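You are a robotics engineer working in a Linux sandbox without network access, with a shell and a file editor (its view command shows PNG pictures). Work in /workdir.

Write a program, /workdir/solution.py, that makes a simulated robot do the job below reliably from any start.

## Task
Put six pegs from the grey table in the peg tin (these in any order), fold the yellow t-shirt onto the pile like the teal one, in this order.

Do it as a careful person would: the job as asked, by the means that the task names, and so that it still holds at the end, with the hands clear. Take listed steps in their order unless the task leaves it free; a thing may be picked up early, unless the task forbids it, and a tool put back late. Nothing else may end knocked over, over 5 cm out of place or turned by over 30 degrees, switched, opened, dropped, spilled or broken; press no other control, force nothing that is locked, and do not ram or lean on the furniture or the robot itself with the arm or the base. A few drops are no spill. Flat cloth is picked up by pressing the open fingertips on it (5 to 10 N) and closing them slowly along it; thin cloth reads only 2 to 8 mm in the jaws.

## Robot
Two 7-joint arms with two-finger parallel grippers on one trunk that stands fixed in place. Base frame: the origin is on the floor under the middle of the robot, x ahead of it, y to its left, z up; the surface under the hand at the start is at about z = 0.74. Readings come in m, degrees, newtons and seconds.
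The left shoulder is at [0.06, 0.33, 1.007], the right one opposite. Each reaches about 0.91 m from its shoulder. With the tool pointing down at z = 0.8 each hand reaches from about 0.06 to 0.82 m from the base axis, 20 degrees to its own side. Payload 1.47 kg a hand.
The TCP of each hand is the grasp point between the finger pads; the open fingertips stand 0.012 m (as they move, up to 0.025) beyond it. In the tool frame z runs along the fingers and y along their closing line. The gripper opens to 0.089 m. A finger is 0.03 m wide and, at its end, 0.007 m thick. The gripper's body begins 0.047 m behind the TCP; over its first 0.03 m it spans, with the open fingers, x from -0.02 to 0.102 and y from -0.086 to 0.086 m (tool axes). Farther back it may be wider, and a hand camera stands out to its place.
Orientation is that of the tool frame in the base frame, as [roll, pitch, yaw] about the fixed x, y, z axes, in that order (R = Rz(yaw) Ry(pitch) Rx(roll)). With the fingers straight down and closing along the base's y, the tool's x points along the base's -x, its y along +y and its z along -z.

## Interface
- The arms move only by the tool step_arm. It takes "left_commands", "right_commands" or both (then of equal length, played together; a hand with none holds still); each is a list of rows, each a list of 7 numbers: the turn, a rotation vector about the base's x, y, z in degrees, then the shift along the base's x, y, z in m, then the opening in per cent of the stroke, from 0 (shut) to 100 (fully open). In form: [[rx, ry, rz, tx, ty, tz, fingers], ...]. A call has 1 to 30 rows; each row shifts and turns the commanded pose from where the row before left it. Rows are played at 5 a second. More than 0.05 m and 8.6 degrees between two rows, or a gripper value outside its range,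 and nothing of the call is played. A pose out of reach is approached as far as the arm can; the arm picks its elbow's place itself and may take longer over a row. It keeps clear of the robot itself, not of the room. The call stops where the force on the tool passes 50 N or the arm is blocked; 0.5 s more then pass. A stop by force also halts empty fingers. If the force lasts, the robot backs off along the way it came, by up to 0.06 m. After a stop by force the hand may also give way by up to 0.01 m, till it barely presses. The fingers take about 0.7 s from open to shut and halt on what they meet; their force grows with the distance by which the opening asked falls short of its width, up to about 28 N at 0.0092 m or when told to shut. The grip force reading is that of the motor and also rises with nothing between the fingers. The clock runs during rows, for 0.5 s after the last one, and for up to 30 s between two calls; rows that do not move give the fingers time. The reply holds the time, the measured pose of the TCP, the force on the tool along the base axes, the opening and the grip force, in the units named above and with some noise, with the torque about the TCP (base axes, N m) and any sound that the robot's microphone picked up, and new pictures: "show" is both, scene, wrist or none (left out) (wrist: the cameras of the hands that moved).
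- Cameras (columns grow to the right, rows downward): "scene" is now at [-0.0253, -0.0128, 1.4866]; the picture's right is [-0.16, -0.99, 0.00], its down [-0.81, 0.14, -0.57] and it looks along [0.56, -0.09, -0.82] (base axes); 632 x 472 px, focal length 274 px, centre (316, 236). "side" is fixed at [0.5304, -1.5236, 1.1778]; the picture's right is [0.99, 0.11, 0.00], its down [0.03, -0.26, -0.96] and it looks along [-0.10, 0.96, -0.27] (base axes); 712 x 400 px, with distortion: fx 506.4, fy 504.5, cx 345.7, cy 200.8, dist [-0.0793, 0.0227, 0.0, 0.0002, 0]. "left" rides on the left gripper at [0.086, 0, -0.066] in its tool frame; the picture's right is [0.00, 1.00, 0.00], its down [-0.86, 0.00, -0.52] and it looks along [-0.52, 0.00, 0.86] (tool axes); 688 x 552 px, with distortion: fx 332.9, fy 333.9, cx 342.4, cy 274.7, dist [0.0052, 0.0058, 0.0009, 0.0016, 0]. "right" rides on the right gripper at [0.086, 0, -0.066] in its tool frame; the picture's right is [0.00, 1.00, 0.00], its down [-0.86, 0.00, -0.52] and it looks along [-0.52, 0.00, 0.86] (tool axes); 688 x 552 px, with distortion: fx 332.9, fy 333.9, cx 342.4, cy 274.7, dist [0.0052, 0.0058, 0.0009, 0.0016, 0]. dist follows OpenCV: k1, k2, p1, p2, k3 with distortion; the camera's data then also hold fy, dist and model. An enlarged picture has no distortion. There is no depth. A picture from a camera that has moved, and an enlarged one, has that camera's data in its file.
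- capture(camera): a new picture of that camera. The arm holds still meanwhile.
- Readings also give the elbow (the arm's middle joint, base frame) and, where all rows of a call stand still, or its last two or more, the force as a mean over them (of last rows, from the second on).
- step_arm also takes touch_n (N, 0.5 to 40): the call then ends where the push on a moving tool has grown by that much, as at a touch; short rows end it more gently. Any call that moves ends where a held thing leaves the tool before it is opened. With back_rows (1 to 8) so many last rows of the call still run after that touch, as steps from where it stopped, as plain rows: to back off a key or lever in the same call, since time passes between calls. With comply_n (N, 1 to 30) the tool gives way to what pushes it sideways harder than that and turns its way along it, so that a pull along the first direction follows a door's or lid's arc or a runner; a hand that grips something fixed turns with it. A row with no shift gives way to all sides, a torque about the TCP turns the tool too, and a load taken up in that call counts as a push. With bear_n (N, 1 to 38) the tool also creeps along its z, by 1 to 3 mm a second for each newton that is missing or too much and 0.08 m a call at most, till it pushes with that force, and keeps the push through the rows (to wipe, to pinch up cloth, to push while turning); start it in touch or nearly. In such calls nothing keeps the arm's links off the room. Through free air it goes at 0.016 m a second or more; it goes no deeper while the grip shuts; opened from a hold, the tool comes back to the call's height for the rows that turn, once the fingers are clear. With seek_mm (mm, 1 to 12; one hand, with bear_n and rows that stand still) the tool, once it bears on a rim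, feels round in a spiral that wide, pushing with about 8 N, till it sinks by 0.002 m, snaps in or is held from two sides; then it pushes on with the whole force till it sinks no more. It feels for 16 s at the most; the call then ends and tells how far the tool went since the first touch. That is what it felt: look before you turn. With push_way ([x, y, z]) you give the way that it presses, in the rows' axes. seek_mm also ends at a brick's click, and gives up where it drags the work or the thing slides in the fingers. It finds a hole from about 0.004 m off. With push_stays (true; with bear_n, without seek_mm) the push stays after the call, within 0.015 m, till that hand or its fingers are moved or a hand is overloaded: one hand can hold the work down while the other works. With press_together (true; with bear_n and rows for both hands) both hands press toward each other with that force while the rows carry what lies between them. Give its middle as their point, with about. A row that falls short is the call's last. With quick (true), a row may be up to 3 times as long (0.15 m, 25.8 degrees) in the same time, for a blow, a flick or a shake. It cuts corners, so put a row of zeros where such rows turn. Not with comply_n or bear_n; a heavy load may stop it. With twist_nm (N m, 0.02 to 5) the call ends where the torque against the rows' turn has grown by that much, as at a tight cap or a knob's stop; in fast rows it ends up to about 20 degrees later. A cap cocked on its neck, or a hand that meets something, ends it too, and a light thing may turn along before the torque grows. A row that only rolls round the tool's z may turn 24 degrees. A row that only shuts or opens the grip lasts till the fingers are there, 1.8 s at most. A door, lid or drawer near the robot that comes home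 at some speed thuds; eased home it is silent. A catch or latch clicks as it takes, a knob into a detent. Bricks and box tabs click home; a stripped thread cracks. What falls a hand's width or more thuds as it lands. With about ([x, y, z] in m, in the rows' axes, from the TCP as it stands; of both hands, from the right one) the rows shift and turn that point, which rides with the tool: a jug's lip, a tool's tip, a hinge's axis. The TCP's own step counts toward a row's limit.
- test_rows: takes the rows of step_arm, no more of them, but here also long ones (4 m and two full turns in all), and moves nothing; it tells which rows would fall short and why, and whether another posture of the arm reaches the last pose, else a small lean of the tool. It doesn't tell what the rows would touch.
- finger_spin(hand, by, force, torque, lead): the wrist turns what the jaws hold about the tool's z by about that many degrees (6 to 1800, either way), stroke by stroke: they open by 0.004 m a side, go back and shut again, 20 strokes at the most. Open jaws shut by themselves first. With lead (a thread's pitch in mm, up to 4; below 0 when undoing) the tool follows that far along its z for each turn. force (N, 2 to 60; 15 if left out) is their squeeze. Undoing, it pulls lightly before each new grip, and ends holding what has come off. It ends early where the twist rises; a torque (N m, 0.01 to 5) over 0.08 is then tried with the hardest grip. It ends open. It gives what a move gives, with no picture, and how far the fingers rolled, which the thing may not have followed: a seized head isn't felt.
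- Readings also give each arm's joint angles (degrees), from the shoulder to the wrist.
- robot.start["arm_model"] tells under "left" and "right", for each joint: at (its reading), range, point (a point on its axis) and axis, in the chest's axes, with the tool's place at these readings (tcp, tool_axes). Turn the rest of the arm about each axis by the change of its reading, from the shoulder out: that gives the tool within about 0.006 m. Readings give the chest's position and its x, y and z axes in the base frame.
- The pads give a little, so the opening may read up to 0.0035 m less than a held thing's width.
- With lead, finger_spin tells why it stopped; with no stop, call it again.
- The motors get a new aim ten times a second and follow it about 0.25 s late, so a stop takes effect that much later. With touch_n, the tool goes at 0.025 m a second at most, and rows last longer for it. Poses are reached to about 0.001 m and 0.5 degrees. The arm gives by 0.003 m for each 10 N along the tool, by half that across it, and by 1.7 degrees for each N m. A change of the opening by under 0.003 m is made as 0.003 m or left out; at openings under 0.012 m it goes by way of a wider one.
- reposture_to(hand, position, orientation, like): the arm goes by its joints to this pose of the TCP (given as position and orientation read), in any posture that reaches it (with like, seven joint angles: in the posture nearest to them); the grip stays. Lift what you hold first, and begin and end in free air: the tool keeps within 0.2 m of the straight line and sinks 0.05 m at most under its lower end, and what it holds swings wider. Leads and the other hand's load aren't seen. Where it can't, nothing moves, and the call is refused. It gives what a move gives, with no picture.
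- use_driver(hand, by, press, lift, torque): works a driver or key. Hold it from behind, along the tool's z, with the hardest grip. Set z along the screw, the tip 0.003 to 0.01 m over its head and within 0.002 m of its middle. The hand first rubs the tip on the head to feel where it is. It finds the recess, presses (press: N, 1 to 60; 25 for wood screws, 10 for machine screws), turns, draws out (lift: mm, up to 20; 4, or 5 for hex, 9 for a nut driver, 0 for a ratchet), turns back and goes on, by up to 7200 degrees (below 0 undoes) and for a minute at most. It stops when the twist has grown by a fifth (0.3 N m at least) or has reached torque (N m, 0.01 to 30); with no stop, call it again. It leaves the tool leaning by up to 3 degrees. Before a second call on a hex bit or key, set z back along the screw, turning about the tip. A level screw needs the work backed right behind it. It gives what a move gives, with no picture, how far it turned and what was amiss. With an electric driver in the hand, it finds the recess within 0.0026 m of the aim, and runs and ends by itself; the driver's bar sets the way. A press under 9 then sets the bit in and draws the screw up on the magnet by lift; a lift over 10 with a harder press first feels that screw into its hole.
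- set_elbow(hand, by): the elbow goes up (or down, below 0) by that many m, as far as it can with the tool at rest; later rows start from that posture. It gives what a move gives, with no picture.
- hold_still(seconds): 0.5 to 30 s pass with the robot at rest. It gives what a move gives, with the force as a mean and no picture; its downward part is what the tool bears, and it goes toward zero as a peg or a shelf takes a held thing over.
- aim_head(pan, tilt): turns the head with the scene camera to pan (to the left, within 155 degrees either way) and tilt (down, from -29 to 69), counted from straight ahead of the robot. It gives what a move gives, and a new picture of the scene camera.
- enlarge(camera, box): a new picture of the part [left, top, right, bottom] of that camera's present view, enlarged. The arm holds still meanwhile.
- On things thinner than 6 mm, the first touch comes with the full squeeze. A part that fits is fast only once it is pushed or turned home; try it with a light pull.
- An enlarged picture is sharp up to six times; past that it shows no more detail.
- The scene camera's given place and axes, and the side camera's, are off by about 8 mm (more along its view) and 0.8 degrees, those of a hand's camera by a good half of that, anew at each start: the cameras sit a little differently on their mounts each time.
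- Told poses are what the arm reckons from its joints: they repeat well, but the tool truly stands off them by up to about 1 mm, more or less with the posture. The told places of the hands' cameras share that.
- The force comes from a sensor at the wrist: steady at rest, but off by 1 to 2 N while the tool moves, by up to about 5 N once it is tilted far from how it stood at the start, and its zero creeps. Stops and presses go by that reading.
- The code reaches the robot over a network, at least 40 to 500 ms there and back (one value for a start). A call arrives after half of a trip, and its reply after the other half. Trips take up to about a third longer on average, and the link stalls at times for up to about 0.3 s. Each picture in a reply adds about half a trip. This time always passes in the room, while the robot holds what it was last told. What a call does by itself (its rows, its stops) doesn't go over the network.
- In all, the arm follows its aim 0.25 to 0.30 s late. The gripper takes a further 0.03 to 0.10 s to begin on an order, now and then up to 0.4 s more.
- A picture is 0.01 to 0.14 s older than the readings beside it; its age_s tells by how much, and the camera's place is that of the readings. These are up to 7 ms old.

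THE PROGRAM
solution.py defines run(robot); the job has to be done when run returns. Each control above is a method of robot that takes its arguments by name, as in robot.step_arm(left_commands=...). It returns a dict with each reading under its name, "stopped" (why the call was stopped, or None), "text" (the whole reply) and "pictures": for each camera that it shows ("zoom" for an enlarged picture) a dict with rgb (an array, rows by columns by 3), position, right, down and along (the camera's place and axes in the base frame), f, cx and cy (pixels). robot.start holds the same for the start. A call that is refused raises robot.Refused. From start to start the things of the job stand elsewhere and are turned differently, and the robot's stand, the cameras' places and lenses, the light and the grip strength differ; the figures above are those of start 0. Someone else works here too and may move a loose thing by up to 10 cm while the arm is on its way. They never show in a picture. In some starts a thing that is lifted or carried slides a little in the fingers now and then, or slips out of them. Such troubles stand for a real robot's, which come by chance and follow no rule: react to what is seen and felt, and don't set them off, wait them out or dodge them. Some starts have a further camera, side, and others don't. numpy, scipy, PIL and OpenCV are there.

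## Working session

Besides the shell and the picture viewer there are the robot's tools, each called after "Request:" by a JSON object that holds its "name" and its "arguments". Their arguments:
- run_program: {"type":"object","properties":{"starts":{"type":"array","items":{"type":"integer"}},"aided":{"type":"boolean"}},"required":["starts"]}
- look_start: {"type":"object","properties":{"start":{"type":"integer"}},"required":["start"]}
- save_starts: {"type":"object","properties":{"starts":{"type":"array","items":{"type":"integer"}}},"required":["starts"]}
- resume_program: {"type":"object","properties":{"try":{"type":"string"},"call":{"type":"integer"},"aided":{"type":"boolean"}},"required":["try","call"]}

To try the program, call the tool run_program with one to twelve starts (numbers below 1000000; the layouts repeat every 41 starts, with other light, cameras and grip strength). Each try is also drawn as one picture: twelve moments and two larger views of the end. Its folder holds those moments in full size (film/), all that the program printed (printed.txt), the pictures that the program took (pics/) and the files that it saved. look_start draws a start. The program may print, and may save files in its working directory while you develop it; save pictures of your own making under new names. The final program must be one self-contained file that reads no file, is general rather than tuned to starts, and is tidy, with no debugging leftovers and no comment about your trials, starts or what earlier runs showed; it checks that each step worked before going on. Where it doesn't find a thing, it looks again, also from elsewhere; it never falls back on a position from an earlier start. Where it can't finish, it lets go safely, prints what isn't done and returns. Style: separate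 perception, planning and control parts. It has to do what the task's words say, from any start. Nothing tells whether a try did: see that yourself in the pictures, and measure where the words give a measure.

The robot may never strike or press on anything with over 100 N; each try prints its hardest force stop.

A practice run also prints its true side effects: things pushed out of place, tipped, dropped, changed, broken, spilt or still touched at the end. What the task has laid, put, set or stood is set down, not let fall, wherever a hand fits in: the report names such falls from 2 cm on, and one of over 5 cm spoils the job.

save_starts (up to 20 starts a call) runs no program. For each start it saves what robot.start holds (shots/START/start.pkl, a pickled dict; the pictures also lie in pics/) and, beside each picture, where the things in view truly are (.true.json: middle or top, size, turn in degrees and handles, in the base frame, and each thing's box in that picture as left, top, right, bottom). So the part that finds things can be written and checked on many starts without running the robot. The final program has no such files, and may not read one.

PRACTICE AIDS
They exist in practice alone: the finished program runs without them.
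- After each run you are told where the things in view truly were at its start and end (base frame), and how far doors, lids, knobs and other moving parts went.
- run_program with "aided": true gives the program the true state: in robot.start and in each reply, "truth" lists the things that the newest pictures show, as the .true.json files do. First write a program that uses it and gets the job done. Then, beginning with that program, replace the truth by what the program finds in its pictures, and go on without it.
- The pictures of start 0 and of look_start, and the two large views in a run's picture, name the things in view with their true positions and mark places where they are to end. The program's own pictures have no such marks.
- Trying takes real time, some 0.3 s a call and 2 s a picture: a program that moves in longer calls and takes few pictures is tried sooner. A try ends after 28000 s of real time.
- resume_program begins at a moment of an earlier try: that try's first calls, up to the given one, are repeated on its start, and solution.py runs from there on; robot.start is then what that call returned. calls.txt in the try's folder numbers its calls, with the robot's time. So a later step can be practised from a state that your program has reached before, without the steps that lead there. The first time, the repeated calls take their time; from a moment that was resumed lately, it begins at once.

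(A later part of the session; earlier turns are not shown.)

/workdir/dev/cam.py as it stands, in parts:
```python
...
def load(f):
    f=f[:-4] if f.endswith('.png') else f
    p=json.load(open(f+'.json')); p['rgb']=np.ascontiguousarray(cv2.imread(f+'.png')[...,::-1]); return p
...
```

```bash
cd /workdir/runs; for r in 027_start297 028_start305 028_start306; do echo == $r; grep -A14 '^grasp.*False' $r/log.txt | grep -E '^(find_pegs|grasp|pick_up)' | cut -c1-210; done; grep -l "out of reach, approached" 02[278]_*/log.txt; grep -h -B3 -A4 "out of reach, approached" 02[278]_*/log.txt | cut -c1-250; cat ../dev/parts/1_percb.py
```

```text
== 027_start297
grasp [right,P(0.394,-0.583,0.003 y47 l0,0 o0.036)] -> False
find_pegs [B(0.394,-0.583 a0.0 0.400x0.400)] -> [B(0.454,-0.606 a-177.8 0.098x0.015)]
find_pegs [B(0.454,-0.606 a0.0 0.400x0.400)] -> [B(0.453,-0.606 a-178.3 0.098x0.015)]
grasp [right,P(0.453,-0.606,0.003 y2 l0,0 o0.036)] -> True
== 028_start305
grasp [left,P(0.569,0.392,0.004 y-11 l5,-1 o0.036)] -> False
find_pegs [B(0.568,0.392 a0.0 0.400x0.400)] -> [B(0.589,0.333 a170.8 0.098x0.015),B(0.554,0.541 a-164.0 0.098x0.015)]
find_pegs [B(0.589,0.333 a0.0 0.400x0.400)] -> [B(0.589,0.333 a170.3 0.098x0.015)]
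grasp [left,P(0.590,0.332,0.004 y-10 l5,-1 o0.036)] -> True
== 028_start306
grasp [left,P(0.388,0.540,0.004 y26 l4,2 o0.036)] -> False
find_pegs [B(0.387,0.539 a0.0 0.400x0.400)] -> []
pick_up [B(0.390,0.537 a-154.2 0.098x0.015),{left:5,right:0}] -> [None,None]
find_pegs [B(0.343,0.310 a0.0 0.400x0.400)] -> [B(0.340,0.312 a-135.7 0.098x0.015)]
022_start258/log.txt
  #235 t431 r1082 REPOSTURE right [-25, 46, 7, 72, 29, 30, 38] None
  #236 t432 r1085  r2 P(0.823,-0.568,0.093 y-81 l40,6 o0.0127) F[0.7,-0.3,0.7] q[-27,52,10,73,32,23,32]
  #237 t434 r1087  r4 P(0.891,-0.558,0.014 y-81 l40,6 o0.0127) F[0.8,-0.4,0.6] q[-20,84,5,29,25,33,43]
   TEXT right hand out of reach, approached as far as the arm can: row 4 (row 4: the arm is stretched; short by 0.004 m and 1.0 degrees)
  #238 t439 r1096 ['touch_n'] r21 P(0.851,-0.472,0.011 y-81 l40,6 o0.0127) F[1.0,-1.1,1.0] q[-18,61,11,72,32,12,35]
  #239 t440 r1098  r4 P(0.783,-0.500,0.103 y-81 l40,6 o0.0127) F[0.7,-0.4,1.1] q[-26,40,15,94,36,13,30]
push [Push(r c[0.8771, -0.5178] s[-0.0392, 0.0565] f99 l0,-40 o0.013)] -> 1.005
  #240 t442 r1100  r2 P(0.783,-0.499,0.159 y-81 l39,6 o0.0127) F[0.5,-0.5,0.8] q[-23,34,10,93,33,20,36]


def ramp(value, low, high):
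    return np.clip((value - low) / (high - low), 0, 1)


def is_yellow(plan):
    """Yellow cloth, which is paler where it glares; brown floor has much the same hue, but is darker."""
    glare = ramp(plan.light, 190, 235)
    hue = (plan.yellow > 0.55 - 0.17 * glare) & (plan.red < (0.29 + 0.1 * glare) * plan.yellow + 0.02)
    return hue & (plan.light > 0.3 * np.percentile(plan.light[hue], 97)) if hue.any() else hue


def lacks_red(plan):
    """In the dark even the table looks greenish, so it takes more there."""
    return plan.red < -0.45 - 0.45 * ramp(plan.light, 110, 40)


def is_teal(plan):
    return lacks_red(plan) & (plan.yellow > -0.28)


def is_red(plan):
    return (plan.red > 0.75) & (plan.red > 0.9 * plan.yellow)


def is_grey(plan):
    return plan.seen & ~lacks_red(plan) & (plan.red < 0.12) & (np.abs(plan.yellow) < 0.25)


def woodiness(plan, shirt):
    """Wood is warmer than the table nearby; on and beside the shirt it also has to be redder than the cloth."""
    grey, reach = np.float32(is_grey(plan) * plan.light), 0.02 / plan.cell
    weight = cv2.GaussianBlur(grey, (0, 0), reach) + 0.5
    red, yellow = (tint - cv2.GaussianBlur(np.float32(grey * tint), (0, 0), reach) / weight
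                   for tint in (plan.red, plan.yellow))
    warm = ramp(red, 0.07, 0.15) * ramp(yellow, 0.08, 0.18) * ramp(plan.red, 0.75, 0.55)
    redder = ramp(plan.red / np.maximum(plan.yellow, 0.05), 0.25, 0.33)
    by_shirt = Box(shirt.at(SHIRT_LENGTH / 2), shirt.angle, SHIRT_LENGTH, SLEEVE_SPAN).distance(plan.xy) < 0.03
    return cv2.morphologyEx(np.float32(warm * np.where(by_shirt, redder, 1)), cv2.MORPH_CLOSE, np.ones((3, 3)))


def brightest_patch(plan, mask, least_area):
    """The brightest large patch of a mask with its holes filled, or None."""
    mask = cv2.morphologyEx(np.uint8(mask), cv2.MORPH_OPEN, np.ones((3, 3)))
    outlines = cv2.findContours(mask, cv2.RETR_EXTERNAL, cv2.CHAIN_APPROX_SIMPLE)[0]
    patches = [cv2.drawContours(np.zeros_like(mask), [outline], 0, 1, cv2.FILLED) > 0
               for outline in outlines if cv2.contourArea(outline) * plan.cell ** 2 > least_area]
    return max(patches, key=lambda patch: plan.light[patch].mean(), default=None)


def bounding_box(points, about=0.0):
    """The smallest rectangle round points, turned by less than 45 degrees from a direction."""
    angle = about + wrap(cv2.minAreaRect(np.float32(points))[2] - about, 90)
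    return box_along(points, angle)


def box_along(points, angle):
    frame = Frame(np.zeros(2), angle)
    local = frame.local(points)
    low, high = np.percentile(local, [0.1, 99.9], axis=0)
    return Box(frame.at(*(low + high) / 2), angle, *(high - low))


def find_pegs(view, window, shirt):
    """The pegs that lie in a window, on the table or on cloth."""
    plan = Plan(view, window, PEG_WIDTH / 2 + 0.001, 0.002)
    wood = np.where(plan.seen, woodiness(plan, shirt), 0.6).astype(np.float32)
    steps = np.arange(-38, 39) * plan.cell
    around = np.dstack(np.meshgrid(steps, steps, indexing="ij"))
    angles = np.arange(0, 180, 7.5)
    scores = []
    for angle in angles:
        along, across = np.moveaxis(np.abs(Frame(np.zeros(2), angle).local(around)), -1, 0)
        body = (along < 0.044) & (across < 0.005)
        flanks = (along < 0.044) & (across > 0.012) & (across < 0.018)
        ends = (along > 0.057) & (along < 0.073) & (across < 0.007)
        kernel = body / body.sum() - 0.8 * flanks / flanks.sum() - ends / ends.sum()
        scores.append(cv2.filter2D(wood, -1, np.float32(kernel), borderType=cv2.BORDER_REPLICATE))
    best, turn = np.max(scores, axis=0), angles[np.argmax(scores, axis=0)]
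    pegs = []
    while best.max() > 0.5:
        row, column = np.unravel_index(best.argmax(), best.shape)
        near = np.s_[max(row - 40, 0):row + 41, max(column - 40, 0):column + 41]
        peg = Box(plan.xy[row, column], window.angle + turn[row, column], PEG_LENGTH, PEG_WIDTH)
        best[near][peg.distance(plan.xy[near]) < 0.004] = 0
        for _ in range(2):
            peg = centre_peg(peg, plan.xy[near], wood[near])
        if is_peg(peg, plan, wood, near) and all(norm(peg.origin - other.origin) > 0.012 for other in pegs):
            pegs.append(peg)
    return pegs


def is_peg(peg, plan, wood, near):
    """A peg is light wood all through and ends on table, cloth or tin, unlike floor boards or the table's edge."""
    light = plan.light[near] + 15
    distance = peg.distance(plan.xy[near])
    body, ring = distance < -0.003, (distance > 0.005) & (distance < 0.016)
    if not body.any() or not plan.seen[near][body].all() or wood[near][body].mean() < 0.75:
        return False
    tint, shine = np.median(plan.red[near][body]), np.median(light[body])
    grey = is_grey(plan)[near] & (plan.red[near] < 0.45 * tint) & (light > 0.35 * shine) & (light < 1.4 * shine)
    support = grey | (is_yellow(plan)[near] & (light < 2.5 * shine)) | is_red(plan)[near] | is_teal(plan)[near]
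    u, v = np.moveaxis(peg.local(plan.xy[near]), -1, 0)
    ends = [(way * u > 0.057) & (way * u < 0.078) & (np.abs(v) < 0.005) for way in (1, -1)]
    clear = max(support[end].mean() if end.any() else 0 for end in ends)
    return tint > 0.12 and shine > 40 and support[ring].mean() > 0.5 and clear > 0.8


def centre_peg(peg, xy, wood):
    inside = (peg.distance(xy) < 0.004) & (wood > 0.3)
    if inside.sum() < 20:
        return peg
    centre = np.average(xy[inside], axis=0, weights=wood[inside])
    axis = np.linalg.eigh(np.cov(xy[inside].T, aweights=wood[inside]))[1][:, 1]
    return replace(peg, origin=centre, angle=heading(axis))


def footprint(view, window, colour, levels, least_area, cell=0.002):
    """The points covered by an upright thing: those that show its colour at its foot and at its top."""
    plans = [Plan(view, window, z, cell) for z in levels]
    patches = [brightest_patch(plan, colour(plan), least_area) for plan in plans]
    if any(patch is None for patch in patches):
        return None
    common = np.all(patches, axis=0)
    if common.sum() * cell ** 2 < least_area:
        return None
    rim = cv2.dilate(np.uint8(common), np.ones((5, 5))) > 0
    whole = all(plan.seen[rim].all() for plan in plans) and rim.sum() == rim[1:-1, 1:-1].sum()
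    return plans[0].xy[common] if whole else None


def find_tin(view, window):
    points = footprint(view, window, is_red, (0.01, TIN_HEIGHT), 0.01)
    tin = points is not None and bounding_box(points)
    return tin if tin and 0.12 < tin.size.min() and tin.size.max() < 0.195 else None


def find_pile(view, window):
    """The teal shirt on top of the pile; u points to its collar."""
    points = footprint(view, window, is_teal, (PILE_HEIGHT - 0.014, PILE_HEIGHT - 0.006), 0.025, 0.001)
    pile = points is not None and square_up(points, bounding_box(points, window.angle), (0.1, 0.7))
    return pile if pile and 0.18 < pile.length < 0.27 and 0.15 < pile.width < 0.22 else None


def fit_line(u, v):
    """Slope and offset of a line through points, heedless of a few that stray."""
    return least_squares(lambda line: np.polyval(line, u) - v, [0, np.median(v)], loss="cauchy", f_scale=0.002).x


def side_lines(points, box, span):
    """The right and left edges of a patch, over a span of the box's length, as lines v = a u + b."""
    u, v = box.local(points).T
    stations = (np.linspace(*span, 20) - 0.5) * box.length
    slices = [(station, v[np.abs(u - station) < 0.002]) for station in stations]
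    edges = np.array([(station, cut.min(), cut.max()) for station, cut in slices if len(cut)])
    return [fit_line(edges[:, 0], edges[:, side]) for side in (1, 2)]


def square_up(points, box, span):
    """The box round points that runs along their two straight sides."""
    right, left = side_lines(points, box, span)
    return box_along(points, box.angle + np.degrees(np.arctan((right[0] + left[0]) / 2)))


def find_cloth(view, window, level=0.004, cell=0.001):
    """The points covered by the yellow shirt, if all of it is in view."""
    return footprint(view, window, is_yellow, (level,), 0.02, cell)


def find_shirt(view, window):
    """The frame at the middle of the spread shirt's hem; u points to its collar."""
    points = find_cloth(view, window)
    if points is None:
        return None
    box = square_up(points, box_along(points, window.angle), BODY)
    right, left = side_lines(points, box, BODY)
    if not (0.29 < left[1] - right[1] < 0.38 and 0.38 < box.length < 0.52):
        return None
    return Frame(box.at(hem_of(points, box), (left[1] + right[1]) / 2), box.angle)


def hem_of(points, box):
    """How far along a box the near edge of a patch lies."""
    u, v = box.local(points).T
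    lanes = [u[np.abs(v - line) < 0.003] for line in np.linspace(-0.06, 0.06, 7)]
    return float(np.median([lane.min() for lane in lanes if len(lane)]))


def lies_by_cloth(view, peg):
    return bool(is_yellow(Plan(view, replace(peg, length=0.04, width=0.06), 0.003)).mean() > 0.15)


def tin_is_at(view, tin):
    """Whether the red in a close view fills the tin's rim and stays inside it."""
    plan = Plan(view, replace(tin, length=0.35, width=0.35), TIN_HEIGHT, 0.002)
    distance = tin.distance(plan.xy)[is_red(plan)]
    return np.sum(distance < 0) * plan.cell ** 2 > 0.005 and np.sum(distance > 0.012) * plan.cell ** 2 < 0.0008


def find_packet(view, window):
    """The folded yellow shirt on the pile."""
    points = footprint(view, window, is_yellow, (PILE_HEIGHT + 0.012, PILE_HEIGHT + 0.02), 0.02, 0.001)
    return None if points is None else square_up(points, box_along(points, window.angle), (0.1, 0.7))


def shirt_by_side(points, near, side, half_width):
    """The frame of a partly folded shirt, from its hem and the side that was left alone."""
    edge = side_lines(points, box_along(points, near.angle), BODY)[side > 0]
    box = box_along(points, near.angle + np.degrees(np.arctan(edge[0])))
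    edge = side_lines(points, box, BODY)[side > 0]
    return Frame(box.at(hem_of(points, box), edge[1] - side * half_width), box.angle)


def overhang(points, line, side):
    """How far cloth stands out to one side of a fold line."""
    return float(np.percentile(side * line.local(points)[:, 1], 99.9))


def pile_under(packet, laid, pile):
    """Where the hidden pile is now, from how the shirt has moved since it was laid on it."""
    carried = packet.moved(*laid.local(pile.origin), pile.angle - laid.angle)
    return replace(pile, origin=carried.origin - CREEP * (carried.origin - pile.origin), angle=carried.angle)


def lies_neatly(packet, pile):
    return np.abs(np.abs(pile.local(packet.corners)) - np.array(PILE_SIZE) / 2).max() < 0.025


def strip_frame(points, near):
    """The frame of a shirt with both sides folded under."""
    span = (0.1, 0.8)
    box = square_up(points, box_along(points, near.angle), span)
    right, left = side_lines(points, box, span)
    return Frame(box.at(hem_of(points, box), (left[1] + right[1]) / 2), box.angle)
```

```bash
cd /workdir/runs; cat */log.txt | grep TEXT | sed 's/[0-9.-]\+/N/g; s/left hand\|right hand/H/' | cut -c1-130 | sort | uniq -c | sort -rn | head -14; grep -c 'set_down.*False' 0{1,2}*/log.txt | grep -v ':0'; python3 - <<'E'
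import json
L=json.load(open('/workdir/dev/layouts.json'))
it=L.items() if isinstance(L,dict) else enumerate(L)
for k,v in it:
    if int(k)>=34 or int(k) in (4,6,8,12,13,16,17,21,22,26): print(k,v['shirt'],v['teal'],v['tin'])
E
```

```text
    538    TEXT stopped in row N (H): the force on the tool changed by as much as was asked; the commanded pose now lies on the row's line
    227    TEXT every row is in reach
    135    TEXT H out of reach, approached as far as the arm can: row N (row N: the arm would meet the other arm; short by N m and N degre
     19    TEXT H would fall short: row N, N, N, N, N (row N: the arm is stretched; short by N m and N degrees; no clear posture reaches t
      5    TEXT stops so far: N, the hardest at N N
      5    TEXT H would fall short: row N, N, N, N, N (row N: joint N at its end (N is at the shoulder); short by N m and N degrees; no cl
      5    TEXT H would fall short: row N (row N: the arm would meet the other arm; short by N m and N degrees; another posture of the arm
      5    TEXT H out of reach, approached as far as the arm can: row N (row N: joint N at its end (N is at the shoulder); short by N m an
      4    TEXT H would fall short: row N, N, N, N (row N: the arm is stretched; short by N m and N degrees; no clear posture reaches the 
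      4    TEXT H would fall short: row N, N (row N: the arm would meet the other arm; short by N m and N degrees; another posture of the 
      3    TEXT stopped in row N (H): the force on the tool passed its limit at N N (the readings are from after the stop); the commanded 
      2    TEXT stopped in row N (H): the held thing left the tool; the commanded pose is now the measured one
      2    TEXT H would fall short: row N, N, N, N (row N: joint N at its end (N is at the shoulder); short by N m and N degrees; no clear
      2    TEXT H out of reach, approached as far as the arm can: row N (row N: the arm is stretched; short by N m and N degrees)
4 [0.526, -0.055, 0.0] [0.624, -0.449, -10.0] [0.833, 0.281, 88.0]
6 [0.631, 0.114, -1.1] [0.723, -0.29, -5.0] [0.63, 0.47, -90.0]
8 [0.626, -0.105, 0.0] [0.669, -0.502, 2.0] [0.63, 0.27, -90.0]
12 [0.676, -0.105, 0.0] [0.817, -0.513, 20.0] [0.737, 0.338, -13.0]
13 [0.526, -0.005, 0.0] [0.69, -0.379, -7.0] [0.53, 0.37, -90.0]Traceback (most recent call last):
  File "<stdin>", line 5, in <module>
KeyError: 'tin'
```

```bash
cd /workdir/runs; grep -l "held thing left" */log.txt; grep -h -B4 -A3 "held thing left" */log.txt | cut -c1-230; echo; grep -c "would meet the other arm" */log.txt | grep -v ':0' | tr '\n' ' '
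```

```text
012_start138/log.txt
012_start146/log.txt
plan_push [B(0.625,-0.205 a33.9 0.215x0.178),arr(155, 2),arr(155,),30.36,True] -> Push(c[0.5786, -0.129] s[0.0692, -0.1146] f-60 l20,0 o0.089)
  #211 t374 r1073  r15 P(0.539,-0.060,0.103 y-60 l10,-17 o0.0888) F[-0.2,-0.6,-0.2] q[17,25,24,104,-34,61,117]
  #212 t377 r1130  r16 P(0.641,-0.228,0.004 y-60 l10,-17 o0.0904) F[-3.1,3.3,8.8] q[2,37,16,103,-44,44,107]
  #213 t379 r1142  r4 P(0.623,-0.206,0.054 y-60 l10,-17 o0.0888) F[0.0,-0.7,0.1] q[3,30,18,105,-39,49,106]
   TEXT stopped in row 3 (right hand): the held thing left the tool; the commanded pose is now the measured one
  #214 t383 r1148  r19 P(0.300,-0.550,0.281 y60 l-0,0 o0.0888) F[-0.2,0.3,0.1] q[-12,-33,-23,131,-12,80,-90]
  #215 t384 r1150 REPOSTURE right [-40, -30, -2, 132, -1, 78, -102] None
  #216 t385 r1151  r1 P(0.300,-0.550,0.280 y60 l0,-0 o0.0888) F[0.0,0.2,0.0] q[-40,-30,-2,132,-1,78,-102]
--
plan_push [B(0.532,-0.245 a1.9 0.215x0.177),arr(205, 2),arr(205,),1.271,True] -> Push(c[0.5146, -0.1564] s[0.0433, -0.2157] f-89 l20,0 o0.089)
  #245 t450 r1204  r15 P(0.513,-0.078,0.101 y-89 l0,-20 o0.0888) F[0.4,1.0,0.9] q[9,29,33,100,-32,73,144]
  #246 t455 r1270  r22 P(0.562,-0.349,0.008 y-88 l1,-19 o0.0916) F[-1.4,10.0,17.4] q[-16,27,22,119,-44,45,126]
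  #247 t457 r1280  r4 P(0.552,-0.324,0.075 y-89 l-0,-21 o0.0888) F[0.3,0.5,0.3] q[-15,19,26,118,-35,55,122]
   TEXT stopped in row 4 (right hand): the held thing left the tool; the commanded pose is now the measured one
  #248 t462 r1287  r22 P(0.299,-0.551,0.280 y60 l-0,0 o0.0888) F[0.9,0.7,0.3] q[-16,-32,-21,132,-11,80,-91]
  #249 t463 r1289 REPOSTURE right [-40, -30, -2, 132, -1, 78, -102] None
  #250 t464 r1291  r1 P(0.300,-0.550,0.281 y60 l-0,-0 o0.0888) F[0.5,0.0,0.6] q[-40,-30,-2,132,-1,78,-101]

009_start16/log.txt:1 011_start94/log.txt:1 012_start138/log.txt:6 012_start145/log.txt:10 013_start135/log.txt:2 014_start168/log.txt:5 014_start180/log.txt:60 014_start196/log.txt:60 
```

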